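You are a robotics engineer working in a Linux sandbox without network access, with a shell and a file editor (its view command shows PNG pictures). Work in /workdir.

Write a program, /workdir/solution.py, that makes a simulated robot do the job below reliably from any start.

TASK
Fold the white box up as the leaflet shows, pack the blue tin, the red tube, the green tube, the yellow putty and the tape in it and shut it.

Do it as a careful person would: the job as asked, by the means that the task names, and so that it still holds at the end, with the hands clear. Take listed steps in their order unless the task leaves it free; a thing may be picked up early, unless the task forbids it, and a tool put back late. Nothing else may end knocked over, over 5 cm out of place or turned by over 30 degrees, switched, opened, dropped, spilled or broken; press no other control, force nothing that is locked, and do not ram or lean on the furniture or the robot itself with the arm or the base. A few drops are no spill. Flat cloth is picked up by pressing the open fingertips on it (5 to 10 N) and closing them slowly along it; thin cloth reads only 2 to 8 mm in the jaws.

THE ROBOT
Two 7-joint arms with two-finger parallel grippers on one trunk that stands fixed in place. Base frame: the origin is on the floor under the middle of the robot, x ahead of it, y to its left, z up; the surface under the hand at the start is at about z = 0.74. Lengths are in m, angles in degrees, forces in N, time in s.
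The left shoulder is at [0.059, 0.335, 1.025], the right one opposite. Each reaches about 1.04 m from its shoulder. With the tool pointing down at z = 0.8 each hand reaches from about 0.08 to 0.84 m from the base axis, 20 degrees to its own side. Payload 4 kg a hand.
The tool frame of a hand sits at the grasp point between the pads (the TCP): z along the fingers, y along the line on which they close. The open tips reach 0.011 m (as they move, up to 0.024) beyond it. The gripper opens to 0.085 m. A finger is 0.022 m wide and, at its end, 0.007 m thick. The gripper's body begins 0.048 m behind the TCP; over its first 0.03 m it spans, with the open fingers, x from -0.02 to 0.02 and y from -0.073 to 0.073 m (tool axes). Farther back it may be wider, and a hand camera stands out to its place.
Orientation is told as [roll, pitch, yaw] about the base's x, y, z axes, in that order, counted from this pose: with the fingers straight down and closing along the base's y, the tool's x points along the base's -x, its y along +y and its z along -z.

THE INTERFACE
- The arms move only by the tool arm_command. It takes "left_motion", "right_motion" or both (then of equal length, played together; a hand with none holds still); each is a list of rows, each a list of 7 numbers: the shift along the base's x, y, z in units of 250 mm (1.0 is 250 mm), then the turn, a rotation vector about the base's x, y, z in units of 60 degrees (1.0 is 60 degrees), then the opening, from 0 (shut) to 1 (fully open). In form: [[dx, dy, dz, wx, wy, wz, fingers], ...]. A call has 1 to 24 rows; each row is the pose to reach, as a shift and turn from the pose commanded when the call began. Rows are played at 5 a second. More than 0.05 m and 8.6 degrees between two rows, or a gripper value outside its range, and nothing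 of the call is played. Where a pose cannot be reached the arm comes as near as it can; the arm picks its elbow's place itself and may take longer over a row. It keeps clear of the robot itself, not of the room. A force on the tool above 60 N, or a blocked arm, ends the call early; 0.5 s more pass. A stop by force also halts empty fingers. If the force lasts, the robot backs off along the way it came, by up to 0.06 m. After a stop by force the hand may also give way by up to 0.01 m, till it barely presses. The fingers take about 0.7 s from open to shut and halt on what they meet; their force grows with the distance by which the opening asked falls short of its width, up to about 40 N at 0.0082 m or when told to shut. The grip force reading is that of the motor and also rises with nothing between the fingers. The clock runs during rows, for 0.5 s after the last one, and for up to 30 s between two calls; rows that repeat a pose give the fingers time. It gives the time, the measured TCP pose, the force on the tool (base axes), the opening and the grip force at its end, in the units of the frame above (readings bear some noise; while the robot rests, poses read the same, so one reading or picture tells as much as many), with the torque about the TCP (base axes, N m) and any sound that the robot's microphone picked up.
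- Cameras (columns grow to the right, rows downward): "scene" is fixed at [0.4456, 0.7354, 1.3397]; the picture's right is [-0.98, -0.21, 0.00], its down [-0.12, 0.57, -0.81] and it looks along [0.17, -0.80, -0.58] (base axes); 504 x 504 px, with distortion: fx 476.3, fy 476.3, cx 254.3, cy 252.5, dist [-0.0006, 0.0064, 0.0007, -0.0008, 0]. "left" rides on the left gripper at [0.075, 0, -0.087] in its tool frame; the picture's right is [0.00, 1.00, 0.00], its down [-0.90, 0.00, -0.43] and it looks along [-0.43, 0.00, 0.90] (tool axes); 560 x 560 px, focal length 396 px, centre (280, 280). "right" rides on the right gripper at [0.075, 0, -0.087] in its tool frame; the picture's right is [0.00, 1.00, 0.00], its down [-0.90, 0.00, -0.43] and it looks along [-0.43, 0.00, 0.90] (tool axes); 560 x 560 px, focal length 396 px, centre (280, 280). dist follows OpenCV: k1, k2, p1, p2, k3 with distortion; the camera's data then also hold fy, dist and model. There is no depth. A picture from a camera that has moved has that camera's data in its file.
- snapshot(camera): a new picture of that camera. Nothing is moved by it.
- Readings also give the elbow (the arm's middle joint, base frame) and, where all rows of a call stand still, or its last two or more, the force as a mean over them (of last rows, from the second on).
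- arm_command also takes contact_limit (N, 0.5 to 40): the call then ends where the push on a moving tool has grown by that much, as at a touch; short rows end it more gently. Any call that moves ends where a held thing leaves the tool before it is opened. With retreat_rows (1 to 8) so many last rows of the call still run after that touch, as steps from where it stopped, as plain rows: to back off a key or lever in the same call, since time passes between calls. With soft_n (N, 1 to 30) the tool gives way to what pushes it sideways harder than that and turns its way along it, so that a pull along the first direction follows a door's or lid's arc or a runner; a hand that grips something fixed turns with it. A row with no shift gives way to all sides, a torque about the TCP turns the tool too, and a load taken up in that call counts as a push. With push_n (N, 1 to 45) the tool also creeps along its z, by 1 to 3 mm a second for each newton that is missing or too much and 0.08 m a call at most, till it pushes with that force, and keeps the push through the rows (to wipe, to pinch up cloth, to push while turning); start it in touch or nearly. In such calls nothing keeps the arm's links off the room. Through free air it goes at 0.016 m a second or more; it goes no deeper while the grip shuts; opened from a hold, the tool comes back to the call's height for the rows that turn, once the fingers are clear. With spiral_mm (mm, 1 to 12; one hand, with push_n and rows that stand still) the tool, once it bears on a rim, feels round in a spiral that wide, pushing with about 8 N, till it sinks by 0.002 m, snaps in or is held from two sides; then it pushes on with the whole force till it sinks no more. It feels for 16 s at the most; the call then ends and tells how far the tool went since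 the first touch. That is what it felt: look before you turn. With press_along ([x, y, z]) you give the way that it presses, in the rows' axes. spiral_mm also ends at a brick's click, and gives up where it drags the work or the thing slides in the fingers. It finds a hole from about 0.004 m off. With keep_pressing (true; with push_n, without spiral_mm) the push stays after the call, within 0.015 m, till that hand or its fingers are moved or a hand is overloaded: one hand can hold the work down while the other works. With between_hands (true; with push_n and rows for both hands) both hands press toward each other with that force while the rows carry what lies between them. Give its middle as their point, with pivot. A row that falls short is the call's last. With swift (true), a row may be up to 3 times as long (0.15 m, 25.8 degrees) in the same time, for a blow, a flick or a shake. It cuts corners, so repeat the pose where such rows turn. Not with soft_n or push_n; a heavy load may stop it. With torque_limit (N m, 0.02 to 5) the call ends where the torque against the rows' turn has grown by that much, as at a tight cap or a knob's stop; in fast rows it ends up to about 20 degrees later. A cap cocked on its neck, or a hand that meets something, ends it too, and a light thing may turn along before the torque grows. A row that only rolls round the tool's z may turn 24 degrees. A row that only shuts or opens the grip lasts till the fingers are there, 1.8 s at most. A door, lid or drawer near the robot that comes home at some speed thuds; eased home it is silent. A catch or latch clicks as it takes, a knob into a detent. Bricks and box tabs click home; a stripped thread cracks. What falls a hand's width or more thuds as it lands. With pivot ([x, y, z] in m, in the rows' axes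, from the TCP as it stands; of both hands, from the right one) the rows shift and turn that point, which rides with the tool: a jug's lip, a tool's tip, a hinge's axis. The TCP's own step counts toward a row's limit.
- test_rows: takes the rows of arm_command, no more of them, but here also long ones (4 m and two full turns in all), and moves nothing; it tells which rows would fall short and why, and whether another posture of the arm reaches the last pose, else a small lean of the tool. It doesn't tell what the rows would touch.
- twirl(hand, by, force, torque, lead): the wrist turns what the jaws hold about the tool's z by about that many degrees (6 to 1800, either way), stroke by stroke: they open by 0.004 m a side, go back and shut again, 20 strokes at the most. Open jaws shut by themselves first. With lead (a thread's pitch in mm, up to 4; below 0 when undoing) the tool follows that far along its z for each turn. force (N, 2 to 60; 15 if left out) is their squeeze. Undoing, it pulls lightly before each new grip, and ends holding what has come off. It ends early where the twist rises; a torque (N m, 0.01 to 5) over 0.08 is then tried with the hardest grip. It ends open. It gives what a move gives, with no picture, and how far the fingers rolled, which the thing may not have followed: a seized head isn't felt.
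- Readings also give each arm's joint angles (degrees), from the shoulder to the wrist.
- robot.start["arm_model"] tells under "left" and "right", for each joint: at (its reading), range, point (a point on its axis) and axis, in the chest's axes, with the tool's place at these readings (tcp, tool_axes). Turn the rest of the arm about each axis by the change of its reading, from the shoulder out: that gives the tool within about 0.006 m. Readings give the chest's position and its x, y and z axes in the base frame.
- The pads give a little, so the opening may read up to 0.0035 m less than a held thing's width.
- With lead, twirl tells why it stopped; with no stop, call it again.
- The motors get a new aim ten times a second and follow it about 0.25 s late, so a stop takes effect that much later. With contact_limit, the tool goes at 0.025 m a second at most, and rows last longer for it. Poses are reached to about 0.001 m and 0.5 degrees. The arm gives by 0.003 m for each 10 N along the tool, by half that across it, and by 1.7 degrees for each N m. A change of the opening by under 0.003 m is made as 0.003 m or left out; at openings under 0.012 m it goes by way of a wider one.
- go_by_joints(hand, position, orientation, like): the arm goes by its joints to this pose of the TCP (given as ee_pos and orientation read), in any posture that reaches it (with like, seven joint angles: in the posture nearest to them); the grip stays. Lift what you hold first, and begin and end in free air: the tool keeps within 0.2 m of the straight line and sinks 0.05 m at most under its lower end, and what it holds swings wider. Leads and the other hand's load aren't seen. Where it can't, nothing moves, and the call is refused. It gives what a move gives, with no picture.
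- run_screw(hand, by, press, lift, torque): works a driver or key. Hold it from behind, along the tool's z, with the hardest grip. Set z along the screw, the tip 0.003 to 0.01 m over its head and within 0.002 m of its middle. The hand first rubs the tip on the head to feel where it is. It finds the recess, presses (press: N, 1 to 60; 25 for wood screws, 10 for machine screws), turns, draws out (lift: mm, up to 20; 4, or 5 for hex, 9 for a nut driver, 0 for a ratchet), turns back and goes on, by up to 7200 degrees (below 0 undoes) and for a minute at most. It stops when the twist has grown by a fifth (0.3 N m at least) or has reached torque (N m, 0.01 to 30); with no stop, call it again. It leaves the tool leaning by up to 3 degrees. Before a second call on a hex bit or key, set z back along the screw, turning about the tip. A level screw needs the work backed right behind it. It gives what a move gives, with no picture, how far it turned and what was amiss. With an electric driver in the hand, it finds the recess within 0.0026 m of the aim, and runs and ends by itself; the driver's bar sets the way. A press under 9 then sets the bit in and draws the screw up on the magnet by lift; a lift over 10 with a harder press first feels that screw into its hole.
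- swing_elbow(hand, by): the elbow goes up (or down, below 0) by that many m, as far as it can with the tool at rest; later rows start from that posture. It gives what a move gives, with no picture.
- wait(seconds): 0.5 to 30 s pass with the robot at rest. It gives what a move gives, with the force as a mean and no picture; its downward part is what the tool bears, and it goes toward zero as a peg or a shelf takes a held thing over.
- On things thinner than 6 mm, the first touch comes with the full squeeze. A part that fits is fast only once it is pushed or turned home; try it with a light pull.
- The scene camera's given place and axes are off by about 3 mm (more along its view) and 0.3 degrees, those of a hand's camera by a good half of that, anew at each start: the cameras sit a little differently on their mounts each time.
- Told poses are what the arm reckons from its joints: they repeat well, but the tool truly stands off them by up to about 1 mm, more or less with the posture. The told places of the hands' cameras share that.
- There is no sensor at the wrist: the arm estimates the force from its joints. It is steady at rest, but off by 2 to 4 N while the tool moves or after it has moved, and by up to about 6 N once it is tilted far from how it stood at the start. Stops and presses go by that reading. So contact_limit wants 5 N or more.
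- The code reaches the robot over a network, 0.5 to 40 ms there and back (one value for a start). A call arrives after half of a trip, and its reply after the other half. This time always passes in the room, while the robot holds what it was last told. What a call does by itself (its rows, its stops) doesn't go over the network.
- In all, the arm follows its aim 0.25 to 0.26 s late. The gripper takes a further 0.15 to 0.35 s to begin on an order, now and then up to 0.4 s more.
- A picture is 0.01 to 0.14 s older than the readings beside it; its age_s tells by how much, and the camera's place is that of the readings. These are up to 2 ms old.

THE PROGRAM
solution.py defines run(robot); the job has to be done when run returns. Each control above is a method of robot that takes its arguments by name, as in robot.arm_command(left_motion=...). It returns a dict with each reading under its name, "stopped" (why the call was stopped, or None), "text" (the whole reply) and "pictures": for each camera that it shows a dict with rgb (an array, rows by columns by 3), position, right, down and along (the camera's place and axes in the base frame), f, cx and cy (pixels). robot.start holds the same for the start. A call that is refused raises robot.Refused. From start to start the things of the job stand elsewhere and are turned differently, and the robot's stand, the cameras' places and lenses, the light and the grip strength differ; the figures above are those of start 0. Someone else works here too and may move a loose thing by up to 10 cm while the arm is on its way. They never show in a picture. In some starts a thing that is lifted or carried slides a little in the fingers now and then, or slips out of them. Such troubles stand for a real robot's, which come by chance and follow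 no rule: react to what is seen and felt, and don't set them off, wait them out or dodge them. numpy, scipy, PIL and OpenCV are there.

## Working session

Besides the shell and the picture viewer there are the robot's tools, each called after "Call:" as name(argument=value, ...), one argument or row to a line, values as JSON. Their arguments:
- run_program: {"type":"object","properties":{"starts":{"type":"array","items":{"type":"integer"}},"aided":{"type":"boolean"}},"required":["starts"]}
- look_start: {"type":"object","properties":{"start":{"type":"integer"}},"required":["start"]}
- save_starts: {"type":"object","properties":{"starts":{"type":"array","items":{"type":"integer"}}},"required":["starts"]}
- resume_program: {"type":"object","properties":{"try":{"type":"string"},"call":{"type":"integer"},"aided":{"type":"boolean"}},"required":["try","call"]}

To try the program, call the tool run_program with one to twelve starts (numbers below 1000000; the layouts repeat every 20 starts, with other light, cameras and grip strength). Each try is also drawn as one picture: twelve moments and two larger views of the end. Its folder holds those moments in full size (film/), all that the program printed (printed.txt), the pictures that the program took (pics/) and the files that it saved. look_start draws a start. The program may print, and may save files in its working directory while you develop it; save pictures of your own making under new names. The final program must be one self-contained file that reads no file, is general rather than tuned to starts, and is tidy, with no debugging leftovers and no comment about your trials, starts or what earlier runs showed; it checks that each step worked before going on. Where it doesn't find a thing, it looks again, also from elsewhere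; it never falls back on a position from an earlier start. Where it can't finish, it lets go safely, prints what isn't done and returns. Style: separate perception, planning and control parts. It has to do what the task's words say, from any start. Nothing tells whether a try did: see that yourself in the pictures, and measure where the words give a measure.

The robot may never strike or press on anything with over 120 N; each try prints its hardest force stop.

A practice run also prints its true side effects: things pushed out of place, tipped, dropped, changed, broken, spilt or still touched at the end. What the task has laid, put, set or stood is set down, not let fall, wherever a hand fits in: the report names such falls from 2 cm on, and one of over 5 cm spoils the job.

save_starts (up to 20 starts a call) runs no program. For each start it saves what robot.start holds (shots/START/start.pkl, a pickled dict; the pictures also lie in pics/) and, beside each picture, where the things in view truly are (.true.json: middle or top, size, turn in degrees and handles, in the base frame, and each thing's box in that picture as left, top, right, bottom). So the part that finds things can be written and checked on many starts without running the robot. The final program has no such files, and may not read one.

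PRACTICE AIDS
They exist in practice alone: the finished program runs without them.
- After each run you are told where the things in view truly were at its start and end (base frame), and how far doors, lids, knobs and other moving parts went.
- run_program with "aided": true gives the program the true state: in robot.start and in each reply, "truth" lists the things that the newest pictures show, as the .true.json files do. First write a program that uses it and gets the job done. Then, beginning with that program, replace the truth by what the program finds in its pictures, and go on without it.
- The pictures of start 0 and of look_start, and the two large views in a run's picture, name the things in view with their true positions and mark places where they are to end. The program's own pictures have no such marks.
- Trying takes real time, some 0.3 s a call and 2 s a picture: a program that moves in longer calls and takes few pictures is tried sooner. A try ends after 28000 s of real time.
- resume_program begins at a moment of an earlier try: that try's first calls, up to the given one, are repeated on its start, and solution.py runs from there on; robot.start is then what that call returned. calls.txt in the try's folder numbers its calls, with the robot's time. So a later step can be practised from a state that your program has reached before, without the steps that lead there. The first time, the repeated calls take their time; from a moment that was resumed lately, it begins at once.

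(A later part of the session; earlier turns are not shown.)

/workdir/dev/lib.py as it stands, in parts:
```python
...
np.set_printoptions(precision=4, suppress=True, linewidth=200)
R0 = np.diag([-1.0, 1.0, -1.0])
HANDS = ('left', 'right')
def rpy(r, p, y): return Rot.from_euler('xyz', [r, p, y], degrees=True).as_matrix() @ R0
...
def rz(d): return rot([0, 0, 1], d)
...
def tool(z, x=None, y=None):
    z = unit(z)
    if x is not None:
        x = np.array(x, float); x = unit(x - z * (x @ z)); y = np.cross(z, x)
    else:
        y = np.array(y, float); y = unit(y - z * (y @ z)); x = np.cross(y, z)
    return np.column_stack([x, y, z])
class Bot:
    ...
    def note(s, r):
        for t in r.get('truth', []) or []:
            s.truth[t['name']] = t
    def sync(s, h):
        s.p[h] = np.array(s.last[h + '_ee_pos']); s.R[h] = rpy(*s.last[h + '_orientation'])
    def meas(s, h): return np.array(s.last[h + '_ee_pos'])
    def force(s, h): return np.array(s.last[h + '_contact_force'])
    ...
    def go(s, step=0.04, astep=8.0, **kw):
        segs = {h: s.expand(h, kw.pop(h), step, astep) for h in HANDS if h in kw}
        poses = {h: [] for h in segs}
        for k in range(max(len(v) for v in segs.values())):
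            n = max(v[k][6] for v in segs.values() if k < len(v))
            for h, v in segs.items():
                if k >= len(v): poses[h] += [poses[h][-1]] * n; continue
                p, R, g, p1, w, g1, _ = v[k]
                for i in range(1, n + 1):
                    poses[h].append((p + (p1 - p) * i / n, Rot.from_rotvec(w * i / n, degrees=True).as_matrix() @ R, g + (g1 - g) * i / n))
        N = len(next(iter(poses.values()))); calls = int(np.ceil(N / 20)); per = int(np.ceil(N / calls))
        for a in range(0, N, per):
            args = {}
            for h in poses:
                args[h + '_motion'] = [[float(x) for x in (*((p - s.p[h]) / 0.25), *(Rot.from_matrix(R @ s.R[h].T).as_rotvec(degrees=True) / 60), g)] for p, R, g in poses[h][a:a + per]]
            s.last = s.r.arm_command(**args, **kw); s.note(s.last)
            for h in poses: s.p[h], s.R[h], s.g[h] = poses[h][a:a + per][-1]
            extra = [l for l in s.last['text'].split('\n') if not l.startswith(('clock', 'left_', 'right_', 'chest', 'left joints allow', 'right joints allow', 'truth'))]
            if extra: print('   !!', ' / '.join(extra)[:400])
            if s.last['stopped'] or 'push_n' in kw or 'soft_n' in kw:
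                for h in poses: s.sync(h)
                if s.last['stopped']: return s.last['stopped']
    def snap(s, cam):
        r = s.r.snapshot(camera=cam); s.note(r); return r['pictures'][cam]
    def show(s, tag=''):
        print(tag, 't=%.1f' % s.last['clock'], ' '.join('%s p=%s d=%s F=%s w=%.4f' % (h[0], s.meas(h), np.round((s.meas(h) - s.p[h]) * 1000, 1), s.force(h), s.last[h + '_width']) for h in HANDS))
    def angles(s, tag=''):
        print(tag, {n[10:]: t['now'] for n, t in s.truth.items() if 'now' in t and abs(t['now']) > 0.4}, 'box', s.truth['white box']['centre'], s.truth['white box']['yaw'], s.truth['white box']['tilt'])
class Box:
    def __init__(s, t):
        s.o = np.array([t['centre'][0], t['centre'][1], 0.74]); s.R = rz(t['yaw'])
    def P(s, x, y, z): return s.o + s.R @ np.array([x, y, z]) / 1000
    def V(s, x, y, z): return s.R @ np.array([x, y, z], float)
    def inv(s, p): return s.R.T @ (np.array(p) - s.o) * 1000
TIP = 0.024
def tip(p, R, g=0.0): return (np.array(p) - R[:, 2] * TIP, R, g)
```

```bash
cd /workdir; cut -c1-260 runs/003_start9/printed.txt | head -12; cat > dev/mont.py <<'E'
import sys, glob
from PIL import Image, ImageDraw
run=sorted(glob.glob('/workdir/runs/*'))[-1] if sys.argv[1]=='last' else glob.glob('/workdir/runs/'+sys.argv[1]+'*')[0]
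pat=sys.argv[2] if len(sys.argv)>2 else ''
fs=[f for f in sorted(glob.glob(run+'/pics/*.png')) if not f.split('/')[-1].startswith('000') and pat in f.split('/')[-1]]
if len(sys.argv)>3: fs=eval('fs['+sys.argv[3]+']')
n=len(fs); c=min(n,3 if n<=9 else 4); S=int(sys.argv[4]) if len(sys.argv)>4 else (500 if c<=3 else 400)
W=Image.new('RGB',(c*S,((n+c-1)//c)*S))
for i,f in enumerate(fs):
    im=Image.open(f).resize((S,S),Image.LANCZOS).point(lambda v:int(255*(v/255)**0.75)); ImageDraw.Draw(im).text((3,3),f.split('/')[-1],fill=(255,255,0)); W.paste(im,((i%c)*S,(i//c)*S))
W.save('/workdir/tmp/m.png'); print(run,n)
E
python3 dev/mont.py last
```

```text
{'name': 'white box', 'centre': [0.435, 0.039, 0.741], 'size': [0.162, 0.151, 0.002], 'yaw': -179.0, 'tilt': 0, 'foot_top_z': [0.74, 0.742]}
   !! left hand out of reach, approached as far as the arm can: row 1 (row 1: joint 6, 7 at its end (1 is at the shoulder); short by 0.034 m and 0.0 degrees)
 t=6.5 l p=[0.433  0.0817 0.8806] d=[ -1.3   0.4 100. ] F=[-0.3 -1.   0.1] w=0.0000 r p=[ 0.2904 -0.0011  0.8494] d=[-0.3 -0.7 66.4] F=[-0.8  0.8  0.1] w=0.0000
   !! left hand out of reach, approached as far as the arm can: row 8 (row 8: joint 6, 7 at its end (1 is at the shoulder); short by 0.003 m and 0.0 degrees)
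None
 t=8.6 l p=[0.4304 0.0811 0.868 ] d=[ -3.9  -0.2 112.4] F=[-0.4 -0.1  0. ] w=0.0000 r p=[ 0.2907 -0.0009  0.8496] d=[ 0.  -0.5 66.6] F=[-0.6  0.7 -0.1] w=0.0000
[  3.8646 -29.826  107.4202]
None
 t=11.7 l p=[0.4306 0.0812 0.8681] d=[ -3.7  -0.1 112.5] F=[-0.4 -0.1  0.1] w=0.0000 r p=[ 0.2912 -0.0001  0.8242] d=[ 0.5  0.3 66.2] F=[-0.5 -0.8  0.7] w=0.0000
[144.4605  29.688   61.2122]
clock: 11.7
left_ee_pos: [0.4306, 0.0812, 0.8681]
/workdir/runs/003_start9 3
```

View /workdir/tmp/m.png

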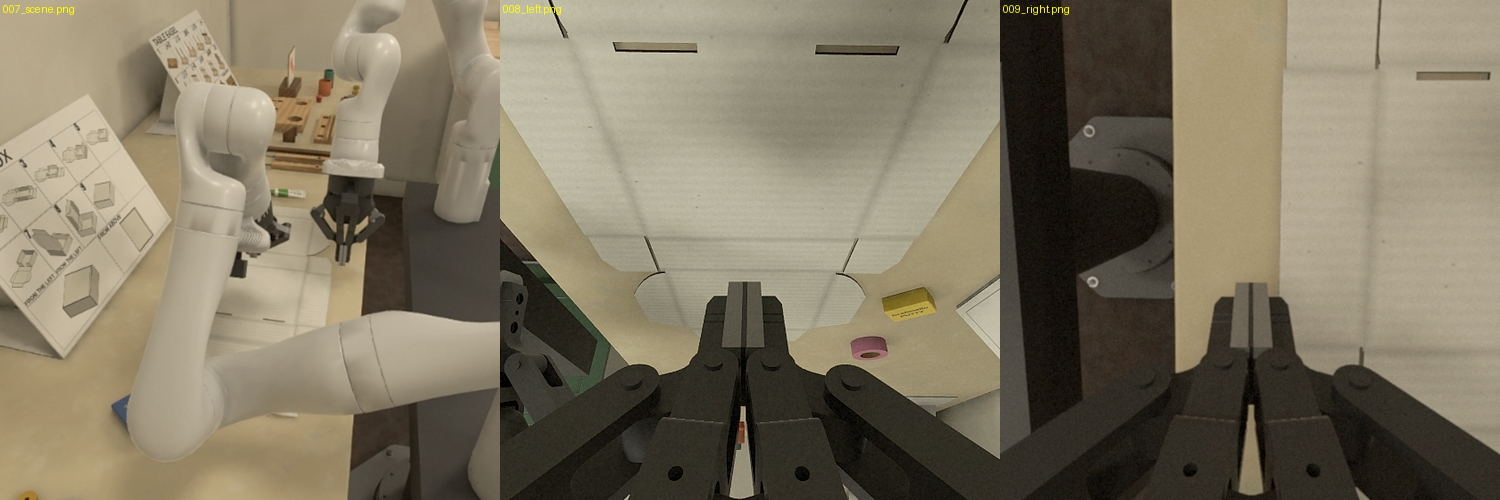

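```bash
cd /workdir; python3 - <<'E'
s=open('dev/lib.py').read()
s=s.replace("""            if s.last['stopped'] or 'push_n'""","""            if 'out of reach' in s.last['text']:
                for h in poses: s.sync(h)
                return 'short'
            if s.last['stopped'] or 'push_n'""")
open('dev/lib.py','w').write(s)
E
cat > dev/e1.py <<'E'
def run(robot):
    b = Bot(robot); B = Box(b.truth['white box'])
    RL = rpy(-30, 0, 0)
    RR = tool(B.V(0, -0.3, -1), y=B.V(-1, 0, 0))
    tp = lambda h: B.inv(b.meas(h) + b.R[h][:, 2] * TIP)
    b.go(left=[tip(B.P(-20, -50, 120), RL)], right=[tip(B.P(145, 30, 120), RR)])
    b.go(left=[tip(B.P(-20, -50, 20), RL)], right=[tip(B.P(145, 30, 20), RR)]); b.show()
    print(b.go(left=[tip(B.P(-20, -50, -5), RL)], contact_limit=6, step=0.002)); b.show(); print(tp('left'))
    print(b.go(right=[tip(B.P(145, 30, -5), RR)], contact_limit=6, step=0.002)); b.show(); print(tp('right'))
    b.last = robot.wait(seconds=0.5); b.show()
    z = tp('left')[2]
    b.go(left=[tip(B.P(-20, -50, z - 2), RL)]); b.show()
    z = tp('right')[2]
    for dz in (0.5, 0.0, -0.5, -1.0, 0):
        b.go(right=[tip(B.P(145, 30, z + dz), RR)] * 3); b.show(dz)
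    for x in (140, 138, 137, 136, 135, 134):
        b.go(right=[tip(B.P(x, 30, z), RR)] * 3); b.show(x); b.note(b.last); b.angles()
    b.snap('right')
    for a in (3, 6, 10, 15, 20, 30):
        r = 134 - 88.2
        b.go(right=[tip(B.P(88.2 + r * np.cos(np.radians(a)), 30, z + r * np.sin(np.radians(a))), RR)] * 2); b.show(a); b.angles()
    b.snap('scene'); b.snap('right'); b.angles()
E
cat dev/lib.py dev/e1.py > solution.py
```

```text
(no output)
```

Call:
run_program(
  starts=[9],
  aided=true,
)

```text
start 9: the program ran to its end; ended at 29 s after 26 calls; force stops 0; side effects: kit box is still touched; picture: runs/004_start9/film.png
truly, at the start (base frame, m): white box middle [0.435, 0.039, 0.741], turned -179.0 degrees; blue tin middle [0.528, 0.34, 0.749], turned 142.0 degrees; white box inside top [0.435, 0.037, 0.742], turned -179.0 degrees; red tube middle [0.368, 0.287, 0.748], turned 13.0 degrees; green tube middle [0.438, -0.324, 0.748], turned 13.0 degrees; yellow putty middle [0.602, -0.139, 0.748], turned 39.0 degrees; tape middle [0.603, -0.275, 0.749], turned 103.0 degrees; white box left lid wing middle [0.535, -0.158, 0.741], turned to 0.0 degrees (shut 90.0, open 0.0); white box lid middle [0.439, -0.157, 0.741], turned to 0.0 degrees (shut 90.0, open 0.0); white box lid flap middle [0.441, -0.248, 0.741], turned to 0.0 degrees (shut 90.0, open 0.0); white box left back ear middle [0.542, -0.059, 0.741], turned to 0.0 degrees (shut 90.0, open 0.0); white box inner wall middle [0.432, 0.192, 0.741], turned to -0.0 degrees (shut 90.0, open 0.0); white box back wall middle [0.437, -0.061, 0.741], turned to -0.0 degrees (shut 90.0, open 0.0); white box left front ear middle [0.539, 0.142, 0.741], turned to -0.0 degrees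 (shut 90.0, open 0.0); white box wall top middle [0.433, 0.166, 0.741], turned to -0.0 degrees (shut 90.0, open 0.0); white box front wall middle [0.433, 0.139, 0.741], turned to -0.0 degrees (shut 90.0, open 0.0)
truly, at the end (base frame, m): white box middle [0.436, 0.039, 0.741], turned -179.0 degrees; blue tin middle [0.528, 0.34, 0.749], turned 142.0 degrees; white box inside top [0.436, 0.037, 0.742], turned -179.0 degrees; red tube middle [0.368, 0.287, 0.748], turned 13.0 degrees; green tube middle [0.438, -0.324, 0.748], turned 13.0 degrees; white box front wall middle [0.434, 0.139, 0.741], turned to 0.0 degrees (shut 90.0, open 0.0); white box right side middle [0.33, 0.036, 0.742], turned to 1.2 degrees (shut 90.0, open 0.0); white box wall top middle [0.433, 0.166, 0.741], turned to -0.0 degrees (shut 90.0, open 0.0); white box right back ear middle [0.333, -0.063, 0.742], turned to -0.0 degrees (shut 90.0, open 0.0); white box inner wall middle [0.433, 0.192, 0.741], turned to -0.0 degrees (shut 90.0, open 0.0); white box left front ear middle [0.539, 0.143, 0.741], turned to 0.0 degrees (shut 90.0, open 0.0); white box left side middle [0.542, 0.041, 0.741], turned to 0.0 degrees (shut 90.0, open 0.0); white box right front ear middle [0.328, 0.138, 0.742], turned to 0.0 degrees (shut 90.0, open 0.0); white box back wall middle [0.438, -0.061, 0.741], turned to 0.0 degrees (shut 90.0, open 0.0); white box right lid wing middle [0.344, -0.162, 0.741], turned to -0.0 degrees (shut 90.0, open 0.0); white box left back ear middle [0.543, -0.058, 0.741], turned to 0.0 degrees (shut 90.0, open 0.0)
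truly, parts that move: white box left lid wing turns from 90 (shut) to 0 (open) degrees: 0 at the start, 0 to 0 on the way, 0 at the end; white box lid turns from 90 (shut) to 0 (open) degrees: 0 at the start, 0 to 0 on the way, 0 at the end; white box lid flap turns from 90 (shut) to 0 (open) degrees: 0 at the start, 0 to 0 on the way, 0 at the end; white box left back ear turns from 90 (shut) to 0 (open) degrees: 0 at the start, 0 to 0 on the way, 0 at the end; white box inner wall turns from 90 (shut) to 0 (open) degrees: -0 at the start, -0 to -0 on the way, -0 at the end; white box back wall turns from 90 (shut) to 0 (open) degrees: -0 at the start, -0 to -0 on the way, 0 at the end; white box left front ear turns from 90 (shut) to 0 (open) degrees: -0 at the start, -0 to -0 on the way, 0 at the end; white box wall top turns from 90 (shut) to 0 (open) degrees: -0 at the start, -0 to -0 on the way, -0 at the end
019 0.7651] d=[0.2 0.6 1.6] F=[-0.2 -0.4  5.5] w=0.0000 r p=[ 0.2956 -0.0008  0.7654] d=[-0.1 -0.5 -0.1] F=[-1.8  0.3  0. ] w=0.0000
 {} box [0.435, 0.039, 0.741] -179.0 0
138 t=19.0 l p=[0.4543 0.1019 0.7651] d=[0.2 0.6 1.6] F=[ 0.  -0.4  5.6] w=0.0000 r p=[ 0.2974 -0.0004  0.7655] d=[-0.3 -0.1 -0. ] F=[-2.5 -0.1 -0.9] w=0.0000
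 {} box [0.435, 0.039, 0.741] -179.0 0
137 t=20.1 l p=[0.4543 0.1019 0.7651] d=[0.2 0.6 1.6] F=[-0.2 -0.5  5.6] w=0.0000 r p=[ 0.2983 -0.0002  0.7656] d=[-0.4  0.1  0.1] F=[-2.  -0.7 -1.1] w=0.0000
 {} box [0.435, 0.039, 0.741] -179.0 0
136 t=21.2 l p=[0.4544 0.1019 0.7651] d=[0.3 0.6 1.6] F=[-0.1 -0.4  5.5] w=0.0000 r p=[ 0.2995 -0.0009  0.7658] d=[-0.2 -0.6  0.3] F=[-2.  -0.9 -1.3] w=0.0000
 {} box [0.435, 0.039, 0.741] -179.0 0
135 t=22.3 l p=[0.4544 0.1019 0.7651] d=[0.3 0.6 1.6] F=[-0.1 -0.4  5.5] w=0.0000 r p=[ 0.3003 -0.0007  0.7654] d=[-0.4 -0.5 -0.1] F=[-1.7 -0.4 -2. ] w=0.0000
 {} box [0.435, 0.039, 0.741] -179.0 0
134 t=23.4 l p=[0.4546 0.1019 0.7651] d=[0.5 0.6 1.6] F=[ 0.2 -0.4  5.5] w=0.0000 r p=[ 0.3008 -0.0008  0.7654] d=[-0.9 -0.6 -0.1] F=[-3.1 -1.3 -1.8] w=0.0000
 {} box [0.435, 0.039, 0.741] -179.0 0
3 t=24.3 l p=[0.455  0.1019 0.7652] d=[0.9 0.6 1.7] F=[ 0.5 -0.4  5.5] w=0.0000 r p=[ 0.3014 -0.0008  0.7675] d=[-0.3 -0.6 -0.4] F=[-1.6 -0.8 -2. ] w=0.0000
 {'right side': 2.0} box [0.436, 0.039, 0.741] -179.0 0
6 t=25.2 l p=[0.4551 0.1019 0.7652] d=[1.  0.6 1.7] F=[ 0.5 -0.5  5.4] w=0.0000 r p=[ 0.3019 -0.0006  0.7702] d=[-0.  -0.4 -0.1] F=[ 0.7  0.5 -2.2] w=0.0000
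 {'right side': 1.2} box [0.436, 0.039, 0.741] -179.0 0
10 t=26.1 l p=[0.4551 0.1019 0.7652] d=[1.  0.6 1.7] F=[ 0.5 -0.4  5.4] w=0.0000 r p=[ 0.3022 -0.0005  0.7735] d=[-0.2 -0.3  0. ] F=[ 0.6 -0.5 -2.2] w=0.0000
 {'right side': 1.2} box [0.436, 0.039, 0.741] -179.0 0
15 t=27.1 l p=[0.4551 0.1019 0.7652] d=[1.  0.6 1.7] F=[ 0.5 -0.5  5.4] w=0.0000 r p=[ 0.303  -0.0005  0.7776] d=[-0.2 -0.3  0.2] F=[-0.3 -1.  -0.7] w=0.0000
 {'right side': 1.2} box [0.436, 0.039, 0.741] -179.0 0
20 t=27.9 l p=[0.4551 0.1019 0.7652] d=[1.  0.6 1.7] F=[ 0.6 -0.3  5.4] w=0.0000 r p=[ 0.3041 -0.0006  0.7814] d=[-0.3 -0.4  0.2] F=[-0.6 -0.4 -0.8] w=0.0000
 {'right side': 1.2} box [0.436, 0.039, 0.741] -179.0 0
30 t=28.9 l p=[0.4551 0.1019 0.7652] d=[1.  0.6 1.7] F=[ 0.6 -0.4  5.4] w=0.0000 r p=[ 0.3082 -0.0008  0.7883] d=[ 0.4 -0.7 -0.1] F=[ 0.   1.2 -1.1] w=0.0000
 {'right side': 1.2} box [0.436, 0.039, 0.741] -179.0 0
 {'right side': 1.2} box [0.436, 0.039, 0.741] -179.0 0
```

```bash
cd /workdir; cut -c1-220 $(ls -d runs/* | tail -1)/printed.txt; python3 dev/mont.py last
```

```text
 t=4.2 l p=[0.4539 0.1013 0.7804] d=[-0.2 -0.  -0.4] F=[ 0.2 -0.9  0.8] w=0.0000 r p=[ 0.2907 -0.0009  0.783 ] d=[ 0.  -0.5  0. ] F=[ 1.3 -1.1 -0.8] w=0.0000
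   !! stopped in row 11 (left hand): the force on the tool changed by as much as was asked; the commanded pose now lies on the row's line, as far along as the tool got
stopped in row 11 (left hand): the force on the tool changed by as much as was asked; the commanded pose now lies on the row's line, as far along as the tool got
 t=6.8 l p=[0.4543 0.1018 0.7654] d=[0. 0. 0.] F=[ 0.1 -0.4  3.2] w=0.0000 r p=[ 0.2906 -0.0007  0.7829] d=[-0.1 -0.3 -0.1] F=[ 1.2 -1.1 -0.8] w=0.0000
[-20.1264 -50.4565   4.6154]
   !! stopped in row 11 (right hand): the force on the tool changed by as much as was asked; the commanded pose now lies on the row's line, as far along as the tool got
stopped in row 11 (right hand): the force on the tool changed by as much as was asked; the commanded pose now lies on the row's line, as far along as the tool got
 t=9.6 l p=[0.4543 0.1019 0.7655] d=[0.  0.1 0.1] F=[ 0.2 -0.6  2.2] w=0.0000 r p=[ 0.2909 -0.0004  0.7655] d=[0. 0. 0.] F=[ 0.9 -0.8  0.4] w=0.0000
[144.6819  29.9023   2.5366]
 t=10.6 l p=[0.4543 0.1019 0.7655] d=[0.  0.1 0.1] F=[ 0.  -0.6  1.9] w=0.0000 r p=[ 0.2908 -0.0004  0.7655] d=[-0.1  0.   0. ] F=[ 1.1 -0.5  0.1] w=0.0000
 t=11.3 l p=[0.4543 0.1019 0.7651] d=[0.2 0.6 1.6] F=[-0.3 -0.3  5.5] w=0.0000 r p=[ 0.2907 -0.0005  0.7655] d=[-0.2 -0.1  0. ] F=[ 0.9 -0.7  0. ] w=0.0000
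0.5 t=12.4 l p=[0.4543 0.1019 0.7651] d=[0.2 0.6 1.6] F=[-0.3 -0.4  5.5] w=0.0000 r p=[ 0.2908 -0.0004  0.7655] d=[ 0.1  0.  -0.5] F=[ 1.  -0.7  0. ] w=0.0000
0.0 t=13.5 l p=[0.4543 0.1019 0.7651] d=[0.2 0.6 1.6] F=[-0.2 -0.4  5.5] w=0.0000 r p=[ 0.2908 -0.0004  0.7655] d=[ 0.1  0.  -0. ] F=[ 0.9 -0.8 -0.1] w=0.0000
-0.5 t=14.6 l p=[0.4543 0.1019 0.7651] d=[0.2 0.6 1.6] F=[-0.2 -0.2  5.5] w=0.0000 r p=[ 0.2908 -0.0004  0.7655] d=[0.1 0.  0.5] F=[ 1.  -0.7  0. ] w=0.0000
-1.0 t=15.7 l p=[0.4543 0.1019 0.7651] d=[0.2 0.6 1.6] F=[-0.2 -0.3  5.4] w=0.0000 r p=[ 0.2908 -0.0004  0.7655] d=[0.1 0.  1. ] F=[ 0.7 -0.9  2.5] w=0.0000
0 t=16.8 l p=[0.4543 0.1019 0.7651] d=[0.2 0.6 1.6] F=[-0.3 -0.4  5.5] w=0.0000 r p=[ 0.2905 -0.0006  0.7655] d=[-0.2 -0.2 -0. ] F=[ 0.7 -0.6 -0.2] w=0.0000
140 t=17.9 l p=[0.4543 0.1019 0.7651] d=[0.2 0.6 1.6] F=[-0.2 -0.4  5.5] w=0.0000 r p=[ 0.2956 -0.0008  0.7654] d=[-0.1 -0.5 -0.1] F=[-1.8  0.3  0. ] w=0.0000
 {} box [0.435, 0.039, 0.741] -179.0 0
138 t=19.0 l p=[0.4543 0.1019 0.7651] d=[0.2 0.6 1.6] F=[ 0.  -0.4  5.6] w=0.0000 r p=[ 0.2974 -0.0004  0.7655] d=[-0.3 -0.1 -0. ] F=[-2.5 -0.1 -0.9] w=0.0000
 {} box [0.435, 0.039, 0.741] -179.0 0
137 t=20.1 l p=[0.4543 0.1019 0.7651] d=[0.2 0.6 1.6] F=[-0.2 -0.5  5.6] w=0.0000 r p=[ 0.2983 -0.0002  0.7656] d=[-0.4  0.1  0.1] F=[-2.  -0.7 -1.1] w=0.0000
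 {} box [0.435, 0.039, 0.741] -179.0 0
136 t=21.2 l p=[0.4544 0.1019 0.7651] d=[0.3 0.6 1.6] F=[-0.1 -0.4  5.5] w=0.0000 r p=[ 0.2995 -0.0009  0.7658] d=[-0.2 -0.6  0.3] F=[-2.  -0.9 -1.3] w=0.0000
 {} box [0.435, 0.039, 0.741] -179.0 0
135 t=22.3 l p=[0.4544 0.1019 0.7651] d=[0.3 0.6 1.6] F=[-0.1 -0.4  5.5] w=0.0000 r p=[ 0.3003 -0.0007  0.7654] d=[-0.4 -0.5 -0.1] F=[-1.7 -0.4 -2. ] w=0.0000
 {} box [0.435, 0.039, 0.741] -179.0 0
134 t=23.4 l p=[0.4546 0.1019 0.7651] d=[0.5 0.6 1.6] F=[ 0.2 -0.4  5.5] w=0.0000 r p=[ 0.3008 -0.0008  0.7654] d=[-0.9 -0.6 -0.1] F=[-3.1 -1.3 -1.8] w=0.0000
 {} box [0.435, 0.039, 0.741] -179.0 0
3 t=24.3 l p=[0.455  0.1019 0.7652] d=[0.9 0.6 1.7] F=[ 0.5 -0.4  5.5] w=0.0000 r p=[ 0.3014 -0.0008  0.7675] d=[-0.3 -0.6 -0.4] F=[-1.6 -0.8 -2. ] w=0.0000
 {'right side': 2.0} box [0.436, 0.039, 0.741] -179.0 0
6 t=25.2 l p=[0.4551 0.1019 0.7652] d=[1.  0.6 1.7] F=[ 0.5 -0.5  5.4] w=0.0000 r p=[ 0.3019 -0.0006  0.7702] d=[-0.  -0.4 -0.1] F=[ 0.7  0.5 -2.2] w=0.0000
 {'right side': 1.2} box [0.436, 0.039, 0.741] -179.0 0
10 t=26.1 l p=[0.4551 0.1019 0.7652] d=[1.  0.6 1.7] F=[ 0.5 -0.4  5.4] w=0.0000 r p=[ 0.3022 -0.0005  0.7735] d=[-0.2 -0.3  0. ] F=[ 0.6 -0.5 -2.2] w=0.0000
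 {'right side': 1.2} box [0.436, 0.039, 0.741] -179.0 0
15 t=27.1 l p=[0.4551 0.1019 0.7652] d=[1.  0.6 1.7] F=[ 0.5 -0.5  5.4] w=0.0000 r p=[ 0.303  -0.0005  0.7776] d=[-0.2 -0.3  0.2] F=[-0.3 -1.  -0.7] w=0.0000
 {'right side': 1.2} box [0.436, 0.039, 0.741] -179.0 0
20 t=27.9 l p=[0.4551 0.1019 0.7652] d=[1.  0.6 1.7] F=[ 0.6 -0.3  5.4] w=0.0000 r p=[ 0.3041 -0.0006  0.7814] d=[-0.3 -0.4  0.2] F=[-0.6 -0.4 -0.8] w=0.0000
 {'right side': 1.2} box [0.436, 0.039, 0.741] -179.0 0
30 t=28.9 l p=[0.4551 0.1019 0.7652] d=[1.  0.6 1.7] F=[ 0.6 -0.4  5.4] w=0.0000 r p=[ 0.3082 -0.0008  0.7883] d=[ 0.4 -0.7 -0.1] F=[ 0.   1.2 -1.1] w=0.0000
 {'right side': 1.2} box [0.436, 0.039, 0.741] -179.0 0
 {'right side': 1.2} box [0.436, 0.039, 0.741] -179.0 0
/workdir/runs/004_start9 3
```

```bash
cd /workdir; cat runs/004_start9/calls.txt | head -8; python3 - <<'E'
s=open('dev/lib.py').read()
s=s.replace("R0 = np.diag","""_log = open('log.txt', 'w')
def print(*a):
    _log.write(' '.join(str(x) for x in a) + '\\n'); _log.flush()
R0 = np.diag""",1)
s=s.replace("""            if extra: print('   !!', ' / '.join(extra)[:400])""","""            if extra: print('   !!', ' / '.join(extra).replace('; the commanded pose now lies on the row\\'s line, as far along as the tool got', '').replace('the force on the tool changed by as much as was asked', 'touch')[:300])""")
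s=s[:s.index("    def show(")]+'''    def tipB(s, h):
        return s.B.inv(s.meas(h) + rpy(*s.last[h + '_orientation'])[:, 2] * TIP)
    def show(s, tag='', hands=HANDS):
        f1 = lambda v: '[' + ' '.join('%.1f' % x for x in v) + ']'
        t = s.truth['white box']
        print(tag, ' '.join('%s %s F%s' % (h[0].upper(), f1(s.tipB(h)), f1(s.B.R.T @ s.force(h))) for h in hands),
              ' '.join('%s=%g' % (SHORT[n[10:]], t['now']) for n, t in sorted(s.truth.items()) if 'now' in t and abs(t['now']) > 0.4 and n.startswith('white box')),
              'box', f1(s.B.inv(t['centre'])), '%.0f/%g' % ((t['yaw'] - s.B.yaw + 180) % 360 - 180, t['tilt']))
SHORT = {'right side': 'RS', 'left side': 'LS', 'right front ear': 'RFE', 'left front ear': 'LFE', 'right back ear': 'RBE', 'left back ear': 'LBE', 'front wall': 'FW', 'wall top': 'WT', 'inner wall': 'IW', 'back wall': 'BW', 'lid': 'LID', 'lid flap': 'FLAP', 'left lid wing': 'LW', 'right lid wing': 'RW'}
'''+s[s.index("class Box"):].replace("s.R = rz(t['yaw'])","s.R = rz(t['yaw']); s.yaw = t['yaw']")
open('dev/lib.py','w').write(s)
E
cat > dev/e1.py <<'E'
def run(robot):
    b = Bot(robot); B = b.B = Box(b.truth['white box'])
    RL = rpy(-30, 0, 0)
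    RR = tool(B.V(0, 0, -1), y=B.V(-1, 0, 0))
    b.go(left=[tip(B.P(-40, -50, 120), RL)], right=[tip(B.P(145, 40, 120), RR)])
    b.snap('scene'); b.snap('left')
    b.go(left=[tip(B.P(-40, -50, 10), RL)], right=[tip(B.P(145, 40, 10), RR)]); b.show()
    b.go(left=[tip(B.P(-40, -50, -1), RL)], step=0.002); b.show()
    b.go(right=[tip(B.P(145, 40, -5), RR)], contact_limit=6, step=0.002); b.show()
    z = b.tipB('right')[2]
    for x in (138, 136, 134):
        b.go(right=[tip(B.P(x, 40, z), RR)] * 2); b.show(x)
    b.snap('right')
    for a in (3, 6, 10, 15, 20, 30, 45):
        r = 134 - 88.2
        b.go(right=[tip(B.P(88.2 + r * np.cos(np.radians(a)), 40, z + r * np.sin(np.radians(a))), RR)]); b.show(a)
    b.snap('scene'); b.snap('right')
E
cat dev/lib.py dev/e1.py > solution.py; cat > dev/log.sh <<'E'
d=$(ls -d /workdir/runs/* | tail -1); f=$(find $d -name log.txt); cut -c1-${1:-200} $f; tail -5 $d/printed.txt
E
chmod +x dev/log.sh
```

```text
1 3.0 s arm_command
2 4.2 s arm_command
3 6.8 s arm_command
4 9.6 s arm_command
5 10.6 s wait
6 11.3 s arm_command
7 12.4 s arm_command
8 13.5 s arm_command
```

Call:
run_program(
  starts=[9],
  aided=true,
)

```text
start 9: the program ran to its end; ended at 16 s after 19 calls; force stops 0; side effects: kit box is still touched; picture: runs/005_start9/film.png
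truly, at the start (base frame, m): white box middle [0.435, 0.039, 0.741], turned -179.0 degrees; blue tin middle [0.528, 0.34, 0.749], turned 142.0 degrees; white box inside top [0.435, 0.037, 0.742], turned -179.0 degrees; red tube middle [0.368, 0.287, 0.748], turned 13.0 degrees; green tube middle [0.438, -0.324, 0.748], turned 13.0 degrees; yellow putty middle [0.602, -0.139, 0.748], turned 39.0 degrees; tape middle [0.603, -0.275, 0.749], turned 103.0 degrees; white box left lid wing middle [0.535, -0.158, 0.741], turned to 0.0 degrees (shut 90.0, open 0.0); white box lid middle [0.439, -0.157, 0.741], turned to 0.0 degrees (shut 90.0, open 0.0); white box lid flap middle [0.441, -0.248, 0.741], turned to 0.0 degrees (shut 90.0, open 0.0); white box left back ear middle [0.542, -0.059, 0.741], turned to 0.0 degrees (shut 90.0, open 0.0); white box inner wall middle [0.432, 0.192, 0.741], turned to -0.0 degrees (shut 90.0, open 0.0); white box back wall middle [0.437, -0.061, 0.741], turned to -0.0 degrees (shut 90.0, open 0.0); white box left front ear middle [0.539, 0.142, 0.741], turned to -0.0 degrees (shut 90.0, open 0.0); white box wall top middle [0.433, 0.166, 0.741], turned to -0.0 degrees (shut 90.0, open 0.0); white box front wall middle [0.433, 0.139, 0.741], turned to -0.0 degrees (shut 90.0, open 0.0)
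truly, at the end (base frame, m): white box middle [0.435, 0.038, 0.741], turned -179.0 degrees; blue tin middle [0.528, 0.34, 0.749], turned 142.0 degrees; white box inside top [0.435, 0.037, 0.742], turned -179.0 degrees; red tube middle [0.368, 0.287, 0.748], turned 13.0 degrees; green tube middle [0.438, -0.324, 0.748], turned 13.0 degrees; yellow putty middle [0.602, -0.139, 0.748], turned 39.0 degrees; tape middle [0.603, -0.275, 0.749], turned 103.0 degrees; white box front wall middle [0.433, 0.139, 0.741], turned to 0.0 degrees (shut 90.0, open 0.0); white box right side middle [0.33, 0.036, 0.741], turned to -0.0 degrees (shut 90.0, open 0.0); white box wall top middle [0.433, 0.166, 0.741], turned to -0.0 degrees (shut 90.0, open 0.0); white box left front ear middle [0.539, 0.142, 0.741], turned to 0.0 degrees (shut 90.0, open 0.0); white box right back ear middle [0.332, -0.063, 0.741], turned to 0.0 degrees (shut 90.0, open 0.0); white box left side middle [0.541, 0.041, 0.741], turned to 0.0 degrees (shut 90.0, open 0.0); white box inner wall middle [0.432, 0.192, 0.741], turned to -0.0 degrees (shut 90.0, open 0.0); white box back wall middle [0.437, -0.061, 0.741], turned to 0.0 degrees (shut 90.0, open 0.0); white box right front ear middle [0.328, 0.138, 0.741], turned to 0.0 degrees (shut 90.0, open 0.0)
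truly, parts that move: white box left lid wing turns from 90 (shut) to 0 (open) degrees: 0 at the start, 0 to 0 on the way, 0 at the end; white box lid turns from 90 (shut) to 0 (open) degrees: 0 at the start, 0 to 0 on the way, 0 at the end; white box lid flap turns from 90 (shut) to 0 (open) degrees: 0 at the start, 0 to 0 on the way, 0 at the end; white box left back ear turns from 90 (shut) to 0 (open) degrees: 0 at the start, 0 to 0 on the way, 0 at the end; white box inner wall turns from 90 (shut) to 0 (open) degrees: -0 at the start, -0 to -0 on the way, -0 at the end; white box back wall turns from 90 (shut) to 0 (open) degrees: -0 at the start, -0 to -0 on the way, 0 at the end; white box left front ear turns from 90 (shut) to 0 (open) degrees: -0 at the start, -0 to -0 on the way, 0 at the end; white box wall top turns from 90 (shut) to 0 (open) degrees: -0 at the start, -0 to -0 on the way, -0 at the end
```

```bash
cd /workdir; dev/log.sh; python3 dev/mont.py last
```

```text
 L [-40.5 -50.6 9.4] F[0.2 0.7 0.5] R [145.5 39.9 10.4] F[-1.9 1.0 -1.3]  box [0.0 0.0 1.0] 0/0
 L [-40.5 -50.7 3.5] F[2.9 -1.9 12.7] R [145.7 39.9 10.4] F[-2.0 1.1 -1.3]  box [0.0 0.0 1.0] 0/0
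   !! stopped in row 8 (right hand): touch
 L [-40.5 -50.5 4.4] F[0.7 -0.3 3.6] R [145.3 39.5 -0.6] F[-0.7 0.7 0.2]  box [0.0 0.0 1.0] 0/0
138 L [-40.5 -50.5 4.4] F[0.7 -0.3 3.4] R [137.1 40.6 -0.2] F[0.7 0.1 -1.3]  box [0.0 0.0 1.0] 0/0
136 L [-40.5 -50.5 4.4] F[0.7 -0.4 3.4] R [136.2 40.2 -0.3] F[1.0 0.6 -1.7]  box [0.0 0.0 1.0] 0/0
134 L [-40.5 -50.5 4.4] F[0.7 -0.4 3.2] R [134.3 40.3 -0.2] F[2.5 -0.0 1.1]  box [0.0 0.0 1.0] 0/0
3 L [-40.5 -50.5 4.4] F[0.6 -0.5 3.4] R [133.5 40.6 1.7] F[0.7 -0.8 -1.9]  box [0.0 0.0 1.0] 0/0
6 L [-40.5 -50.5 4.4] F[0.6 -0.3 3.5] R [133.3 40.8 3.8] F[-0.1 0.0 -2.2]  box [0.0 1.0 1.0] 0/0
10 L [-40.6 -50.5 4.4] F[0.8 -0.4 3.4] R [132.5 40.9 7.5] F[-1.2 0.6 -2.9]  box [0.0 1.0 1.0] 0/0
15 L [-40.6 -50.5 4.4] F[0.6 -0.3 3.5] R [132.1 40.8 11.8] F[-2.5 0.4 -2.7]  box [0.0 1.0 1.0] 0/0
20 L [-40.6 -50.5 4.4] F[0.7 -0.3 3.4] R [130.8 40.6 15.0] F[-0.3 -0.2 -2.4]  box [0.0 1.0 1.0] 0/0
30 L [-40.6 -50.5 4.4] F[0.7 -0.3 3.4] R [127.2 40.2 22.7] F[-0.3 0.8 -0.9]  box [0.0 1.0 1.0] 0/0
45 L [-40.6 -50.5 4.4] F[0.7 -0.3 3.3] R [120.9 40.7 31.6] F[1.0 0.4 -1.9]  box [0.0 1.0 1.0] 0/0
/workdir/runs/005_start9 5
```

```bash
cd /workdir; python3 - <<'E'
s=open('dev/lib.py').read()
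s=s.replace("""                for h in poses: s.sync(h)
                if s.last['stopped']""","""                for h in (HANDS if s.last['stopped'] else poses): s.sync(h)
                if s.last['stopped']""")
open('dev/lib.py','w').write(s)
E
cat > dev/e1.py <<'E'
def run(robot):
    b = Bot(robot); B = b.B = Box(b.truth['white box'])
    RL = rpy(-30, 0, 0)
    RR = tool(B.V(0, 0, -1), y=B.V(-1, 0, 0))
    b.go(left=[tip(B.P(-40, -50, -1), RL)], step=0.002); b.show()
    z = -0.3
    for x in (138, 136, 135, 134, 133, 132, 131, 130):
        b.go(right=[tip(B.P(x, 40, z), RR)] * 2); b.show(x)
    b.snap('right')
    for a in (2, 4, 6, 10, 15, 20, 30, 45):
        r = 130 - 86.2
        b.go(right=[tip(B.P(86.2 + r * np.cos(np.radians(a)), 40, z + r * np.sin(np.radians(a))), RR)]); b.show(a)
    b.snap('scene'); b.snap('right')
E
cat dev/lib.py dev/e1.py > solution.py; head -8 runs/005*/calls.txt
```

```text
1 2.9 s arm_command
2 2.9 s snapshot
3 3.0 s snapshot
4 4.8 s arm_command
5 6.5 s arm_command
6 8.6 s arm_command
7 9.5 s arm_command
8 10.4 s arm_command
```

Call:
resume_program(
  try="005_start9",
  call=6,
  aided=true,
)

```text
start 9: the program ran to its end; ended at 23 s after 20 calls; force stops 0; side effects: kit box is still touched; picture: runs/006_start9/film.png
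truly, at the start (base frame, m): white box middle [0.435, 0.039, 0.741], turned -179.0 degrees; blue tin middle [0.528, 0.34, 0.749], turned 142.0 degrees; white box inside top [0.435, 0.037, 0.742], turned -179.0 degrees; red tube middle [0.368, 0.287, 0.748], turned 13.0 degrees; green tube middle [0.438, -0.324, 0.748], turned 13.0 degrees; yellow putty middle [0.602, -0.139, 0.748], turned 39.0 degrees; tape middle [0.603, -0.275, 0.749], turned 103.0 degrees; white box left lid wing middle [0.535, -0.158, 0.741], turned to 0.0 degrees (shut 90.0, open 0.0); white box lid middle [0.439, -0.157, 0.741], turned to 0.0 degrees (shut 90.0, open 0.0); white box lid flap middle [0.441, -0.248, 0.741], turned to 0.0 degrees (shut 90.0, open 0.0); white box left back ear middle [0.542, -0.059, 0.741], turned to 0.0 degrees (shut 90.0, open 0.0); white box inner wall middle [0.432, 0.192, 0.741], turned to -0.0 degrees (shut 90.0, open 0.0); white box back wall middle [0.437, -0.061, 0.741], turned to -0.0 degrees (shut 90.0, open 0.0); white box left front ear middle [0.539, 0.142, 0.741], turned to -0.0 degrees (shut 90.0, open 0.0); white box wall top middle [0.433, 0.166, 0.741], turned to -0.0 degrees (shut 90.0, open 0.0); white box front wall middle [0.433, 0.139, 0.741], turned to -0.0 degrees (shut 90.0, open 0.0)
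truly, at the end (base frame, m): white box middle [0.435, 0.038, 0.741], turned -179.0 degrees; blue tin middle [0.528, 0.34, 0.749], turned 142.0 degrees; white box inside top [0.435, 0.037, 0.742], turned -179.0 degrees; red tube middle [0.368, 0.287, 0.748], turned 13.0 degrees; green tube middle [0.438, -0.324, 0.748], turned 13.0 degrees; white box front wall middle [0.434, 0.138, 0.741], turned to 0.0 degrees (shut 90.0, open 0.0); white box right side middle [0.33, 0.036, 0.741], turned to -0.0 degrees (shut 90.0, open 0.0); white box wall top middle [0.433, 0.165, 0.741], turned to -0.0 degrees (shut 90.0, open 0.0); white box left front ear middle [0.539, 0.142, 0.741], turned to 0.0 degrees (shut 90.0, open 0.0); white box right back ear middle [0.332, -0.063, 0.741], turned to 0.1 degrees (shut 90.0, open 0.0); white box left side middle [0.541, 0.04, 0.741], turned to 0.0 degrees (shut 90.0, open 0.0); white box inner wall middle [0.432, 0.192, 0.741], turned to -0.0 degrees (shut 90.0, open 0.0); white box back wall middle [0.437, -0.062, 0.741], turned to 0.0 degrees (shut 90.0, open 0.0); white box right front ear middle [0.328, 0.138, 0.741], turned to 0.0 degrees (shut 90.0, open 0.0); white box right lid wing middle [0.343, -0.162, 0.741], turned to -0.0 degrees (shut 90.0, open 0.0); white box left back ear middle [0.543, -0.059, 0.741], turned to 0.0 degrees (shut 90.0, open 0.0)
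truly, parts that move: white box left lid wing turns from 90 (shut) to 0 (open) degrees: 0 at the start, 0 to 0 on the way, 0 at the end; white box lid turns from 90 (shut) to 0 (open) degrees: 0 at the start, 0 to 0 on the way, 0 at the end; white box lid flap turns from 90 (shut) to 0 (open) degrees: 0 at the start, 0 to 0 on the way, 0 at the end; white box left back ear turns from 90 (shut) to 0 (open) degrees: 0 at the start, 0 to 0 on the way, 0 at the end; white box inner wall turns from 90 (shut) to 0 (open) degrees: -0 at the start, -0 to -0 on the way, -0 at the end; white box back wall turns from 90 (shut) to 0 (open) degrees: -0 at the start, -0 to -0 on the way, 0 at the end; white box left front ear turns from 90 (shut) to 0 (open) degrees: -0 at the start, -0 to -0 on the way, 0 at the end; white box wall top turns from 90 (shut) to 0 (open) degrees: -0 at the start, -0 to -0 on the way, -0 at the end
```

```bash
cd /workdir; dev/log.sh; python3 dev/mont.py last
```

```text
 L [-40.4 -50.5 3.5] F[2.9 -2.1 13.6] R [145.4 39.7 -0.5] F[-0.8 1.0 -0.1]  box [0.0 0.0 1.0] 0/0
138 L [-40.4 -50.5 3.5] F[2.8 -2.1 13.7] R [137.4 40.5 -0.2] F[0.5 0.7 -1.1]  box [0.0 1.0 1.0] 0/0
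136 L [-40.5 -50.4 3.5] F[2.7 -2.0 13.6] R [135.9 39.9 -0.3] F[0.0 1.3 -1.4]  box [0.0 1.0 1.0] 0/0
135 L [-40.5 -50.4 3.5] F[2.6 -2.0 13.6] R [135.3 40.7 -0.3] F[0.3 0.5 -1.3]  box [0.0 1.0 1.0] 0/0
134 L [-40.5 -50.4 3.5] F[2.5 -2.0 13.5] R [134.2 40.7 0.6] F[1.1 1.6 2.4]  box [0.0 1.0 1.0] 0/0
133 L [-40.5 -50.4 3.5] F[2.5 -2.0 13.5] R [133.8 40.5 1.1] F[1.0 1.7 2.1]  box [0.0 1.0 1.0] 0/0
132 L [-40.5 -50.4 3.5] F[2.5 -1.9 13.5] R [132.3 39.8 1.2] F[2.4 0.8 3.2]  box [0.0 1.0 1.0] 0/0
131 L [-40.6 -50.4 3.5] F[2.4 -1.8 13.4] R [131.2 40.0 1.4] F[2.6 0.9 3.9]  box [0.0 1.0 1.0] 0/0
130 L [-40.6 -50.3 3.5] F[2.4 -1.8 13.5] R [130.9 40.0 1.5] F[2.7 0.6 3.7]  box [0.0 1.0 1.0] 0/0
2 L [-40.6 -50.3 3.5] F[2.4 -1.8 13.4] R [130.0 40.3 1.8] F[1.4 0.2 2.7]  box [0.0 1.0 1.0] 0/0
4 L [-40.6 -50.3 3.5] F[2.4 -1.8 13.4] R [129.4 40.5 2.9] F[-0.2 0.9 -1.4]  box [0.0 1.0 1.0] 0/0
6 L [-40.6 -50.3 3.5] F[2.3 -1.8 13.7] R [129.9 40.5 4.1] F[0.2 0.7 -2.3]  box [0.0 1.0 1.0] 0/0
10 L [-40.6 -50.3 3.5] F[2.5 -1.7 13.7] R [129.1 40.7 6.7] F[0.4 1.0 -1.9]  box [0.0 1.0 1.0] 0/0
15 L [-40.7 -50.3 3.5] F[2.5 -1.6 13.5] R [128.8 40.7 10.5] F[0.0 1.6 -1.8]  box [0.0 1.0 1.0] 0/0
20 L [-40.7 -50.3 3.5] F[2.4 -1.8 13.6] R [127.5 40.3 14.3] F[0.6 0.4 -2.5]  box [0.0 1.0 1.0] 0/0
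30 L [-40.7 -50.2 3.5] F[2.4 -1.6 13.6] R [124.2 40.3 21.6] F[-0.5 -0.5 -2.8]  box [0.0 1.0 1.0] 0/0
45 L [-40.7 -50.2 3.5] F[2.4 -1.7 13.5] R [117.8 40.9 30.8] F[-0.5 0.0 -2.4]  box [0.0 1.0 1.0] 0/0
/workdir/runs/006_start9 3
```

```bash
cd /workdir; cat > dev/e1.py <<'E'
def run(robot):
    b = Bot(robot); B = b.B = Box(b.truth['white box'])
    # left camera looks at the right hand's fingers
    RL = rpy(-50, 0, 0)
    b.go(left=[((0.5, 0.25, 1.0), rpy(0, 0, 0), 1)], right=[((0.42, -0.1, 0.9), rpy(0, 0, 0), 0)])
    RL = tool([-0.43, -0.9, -0.25], x=[-1, 0, 0])
    b.go(left=[((0.42, 0.1, 0.93), RL, 1)])
    b.go(left=[((0.49, -0.02, 0.90), RL, 1)])
    b.snap('left')
    b.go(right=[(None, rpy(0, 0, -90), 0)]); b.snap('left')
    b.go(right=[(None, None, 0.5)]); b.snap('left'); print(b.last['right_width'])
    b.go(right=[(None, None, 1)]); b.snap('left'); b.snap('scene')
    print(b.last['text'])
E
cat dev/lib.py dev/e1.py > solution.py
```

```text
(no output)
```

Call:
run_program(
  starts=[9],
  aided=true,
)

```text
start 9: the program ran to its end; ended at 12 s after 11 calls; force stops 0; side effects: none; picture: runs/007_start9/film.png
truly, at the start (base frame, m): white box middle [0.435, 0.039, 0.741], turned -179.0 degrees; blue tin middle [0.528, 0.34, 0.749], turned 142.0 degrees; white box inside top [0.435, 0.037, 0.742], turned -179.0 degrees; red tube middle [0.368, 0.287, 0.748], turned 13.0 degrees; green tube middle [0.438, -0.324, 0.748], turned 13.0 degrees; yellow putty middle [0.602, -0.139, 0.748], turned 39.0 degrees; tape middle [0.603, -0.275, 0.749], turned 103.0 degrees; white box left lid wing middle [0.535, -0.158, 0.741], turned to 0.0 degrees (shut 90.0, open 0.0); white box lid middle [0.439, -0.157, 0.741], turned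 to 0.0 degrees (shut 90.0, open 0.0); white box lid flap middle [0.441, -0.248, 0.741], turned to 0.0 degrees (shut 90.0, open 0.0); white box left back ear middle [0.542, -0.059, 0.741], turned to 0.0 degrees (shut 90.0, open 0.0); white box inner wall middle [0.432, 0.192, 0.741], turned to -0.0 degrees (shut 90.0, open 0.0); white box back wall middle [0.437, -0.061, 0.741], turned to -0.0 degrees (shut 90.0, open 0.0); white box left front ear middle [0.539, 0.142, 0.741], turned to -0.0 degrees (shut 90.0, open 0.0); white box wall top middle [0.433, 0.166, 0.741], turned to -0.0 degrees (shut 90.0, open 0.0); white box front wall middle [0.433, 0.139, 0.741], turned to -0.0 degrees (shut 90.0, open 0.0)
truly, at the end (base frame, m): white box middle [0.435, 0.039, 0.741], turned -179.0 degrees; white box inside top [0.435, 0.037, 0.742], turned -179.0 degrees; green tube middle [0.438, -0.324, 0.748], turned 13.0 degrees; yellow putty middle [0.602, -0.139, 0.748], turned 39.0 degrees; tape middle [0.603, -0.275, 0.749], turned 103.0 degrees; white box back wall middle [0.437, -0.061, 0.741], turned to -0.0 degrees (shut 90.0, open 0.0); white box lid middle [0.439, -0.157, 0.741], turned to 0.0 degrees (shut 90.0, open 0.0); white box left back ear middle [0.542, -0.059, 0.741], turned to 0.0 degrees (shut 90.0, open 0.0); white box left side middle [0.541, 0.041, 0.741], turned to -0.0 degrees (shut 90.0, open 0.0); white box right back ear middle [0.332, -0.063, 0.741], turned to 0.0 degrees (shut 90.0, open 0.0); white box right lid wing middle [0.343, -0.162, 0.741], turned to 0.0 degrees (shut 90.0, open 0.0); white box left lid wing middle [0.535, -0.158, 0.741], turned to 0.0 degrees (shut 90.0, open 0.0); white box lid flap middle [0.441, -0.248, 0.741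], turned to 0.0 degrees (shut 90.0, open 0.0); white box right side middle [0.33, 0.037, 0.741], turned to -0.0 degrees (shut 90.0, open 0.0); white box front wall middle [0.433, 0.139, 0.741], turned to -0.0 degrees (shut 90.0, open 0.0); white box left front ear middle [0.539, 0.142, 0.741], turned to -0.0 degrees (shut 90.0, open 0.0)
truly, parts that move: white box left lid wing turns from 90 (shut) to 0 (open) degrees: 0 at the start, 0 to 0 on the way, 0 at the end; white box lid turns from 90 (shut) to 0 (open) degrees: 0 at the start, 0 to 0 on the way, 0 at the end; white box lid flap turns from 90 (shut) to 0 (open) degrees: 0 at the start, 0 to 0 on the way, 0 at the end; white box left back ear turns from 90 (shut) to 0 (open) degrees: 0 at the start, 0 to 0 on the way, 0 at the end; white box inner wall turns from 90 (shut) to 0 (open) degrees: -0 at the start, -0 to -0 on the way, -0 at the end; white box back wall turns from 90 (shut) to 0 (open) degrees: -0 at the start, -0 to -0 on the way, -0 at the end; white box left front ear turns from 90 (shut) to 0 (open) degrees: -0 at the start, -0 to -0 on the way, -0 at the end; white box wall top turns from 90 (shut) to 0 (open) degrees: -0 at the start, -0 to -0 on the way, -0 at the end
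```

```bash
cd /workdir; dev/log.sh | head; python3 dev/mont.py last
```

```text
0.0424
clock: 11.8
left_ee_pos: [0.49, -0.0187, 0.8996]
left_orientation: [-75.8, 6.4, -23.9]
left_contact_force: [-0.9, -0.8, 0.6]
left_mean force: [-0.95, -0.85, 0.51]
left_torque: [0.08, -0.08, 0.37]
left_width: 0.0853
left_grasp_force: 0.2
left_joint angles: [-23.6, 98.7, -92.0, 78.5, 25.1, 61.9, 165.4]
/workdir/runs/007_start9 5
```

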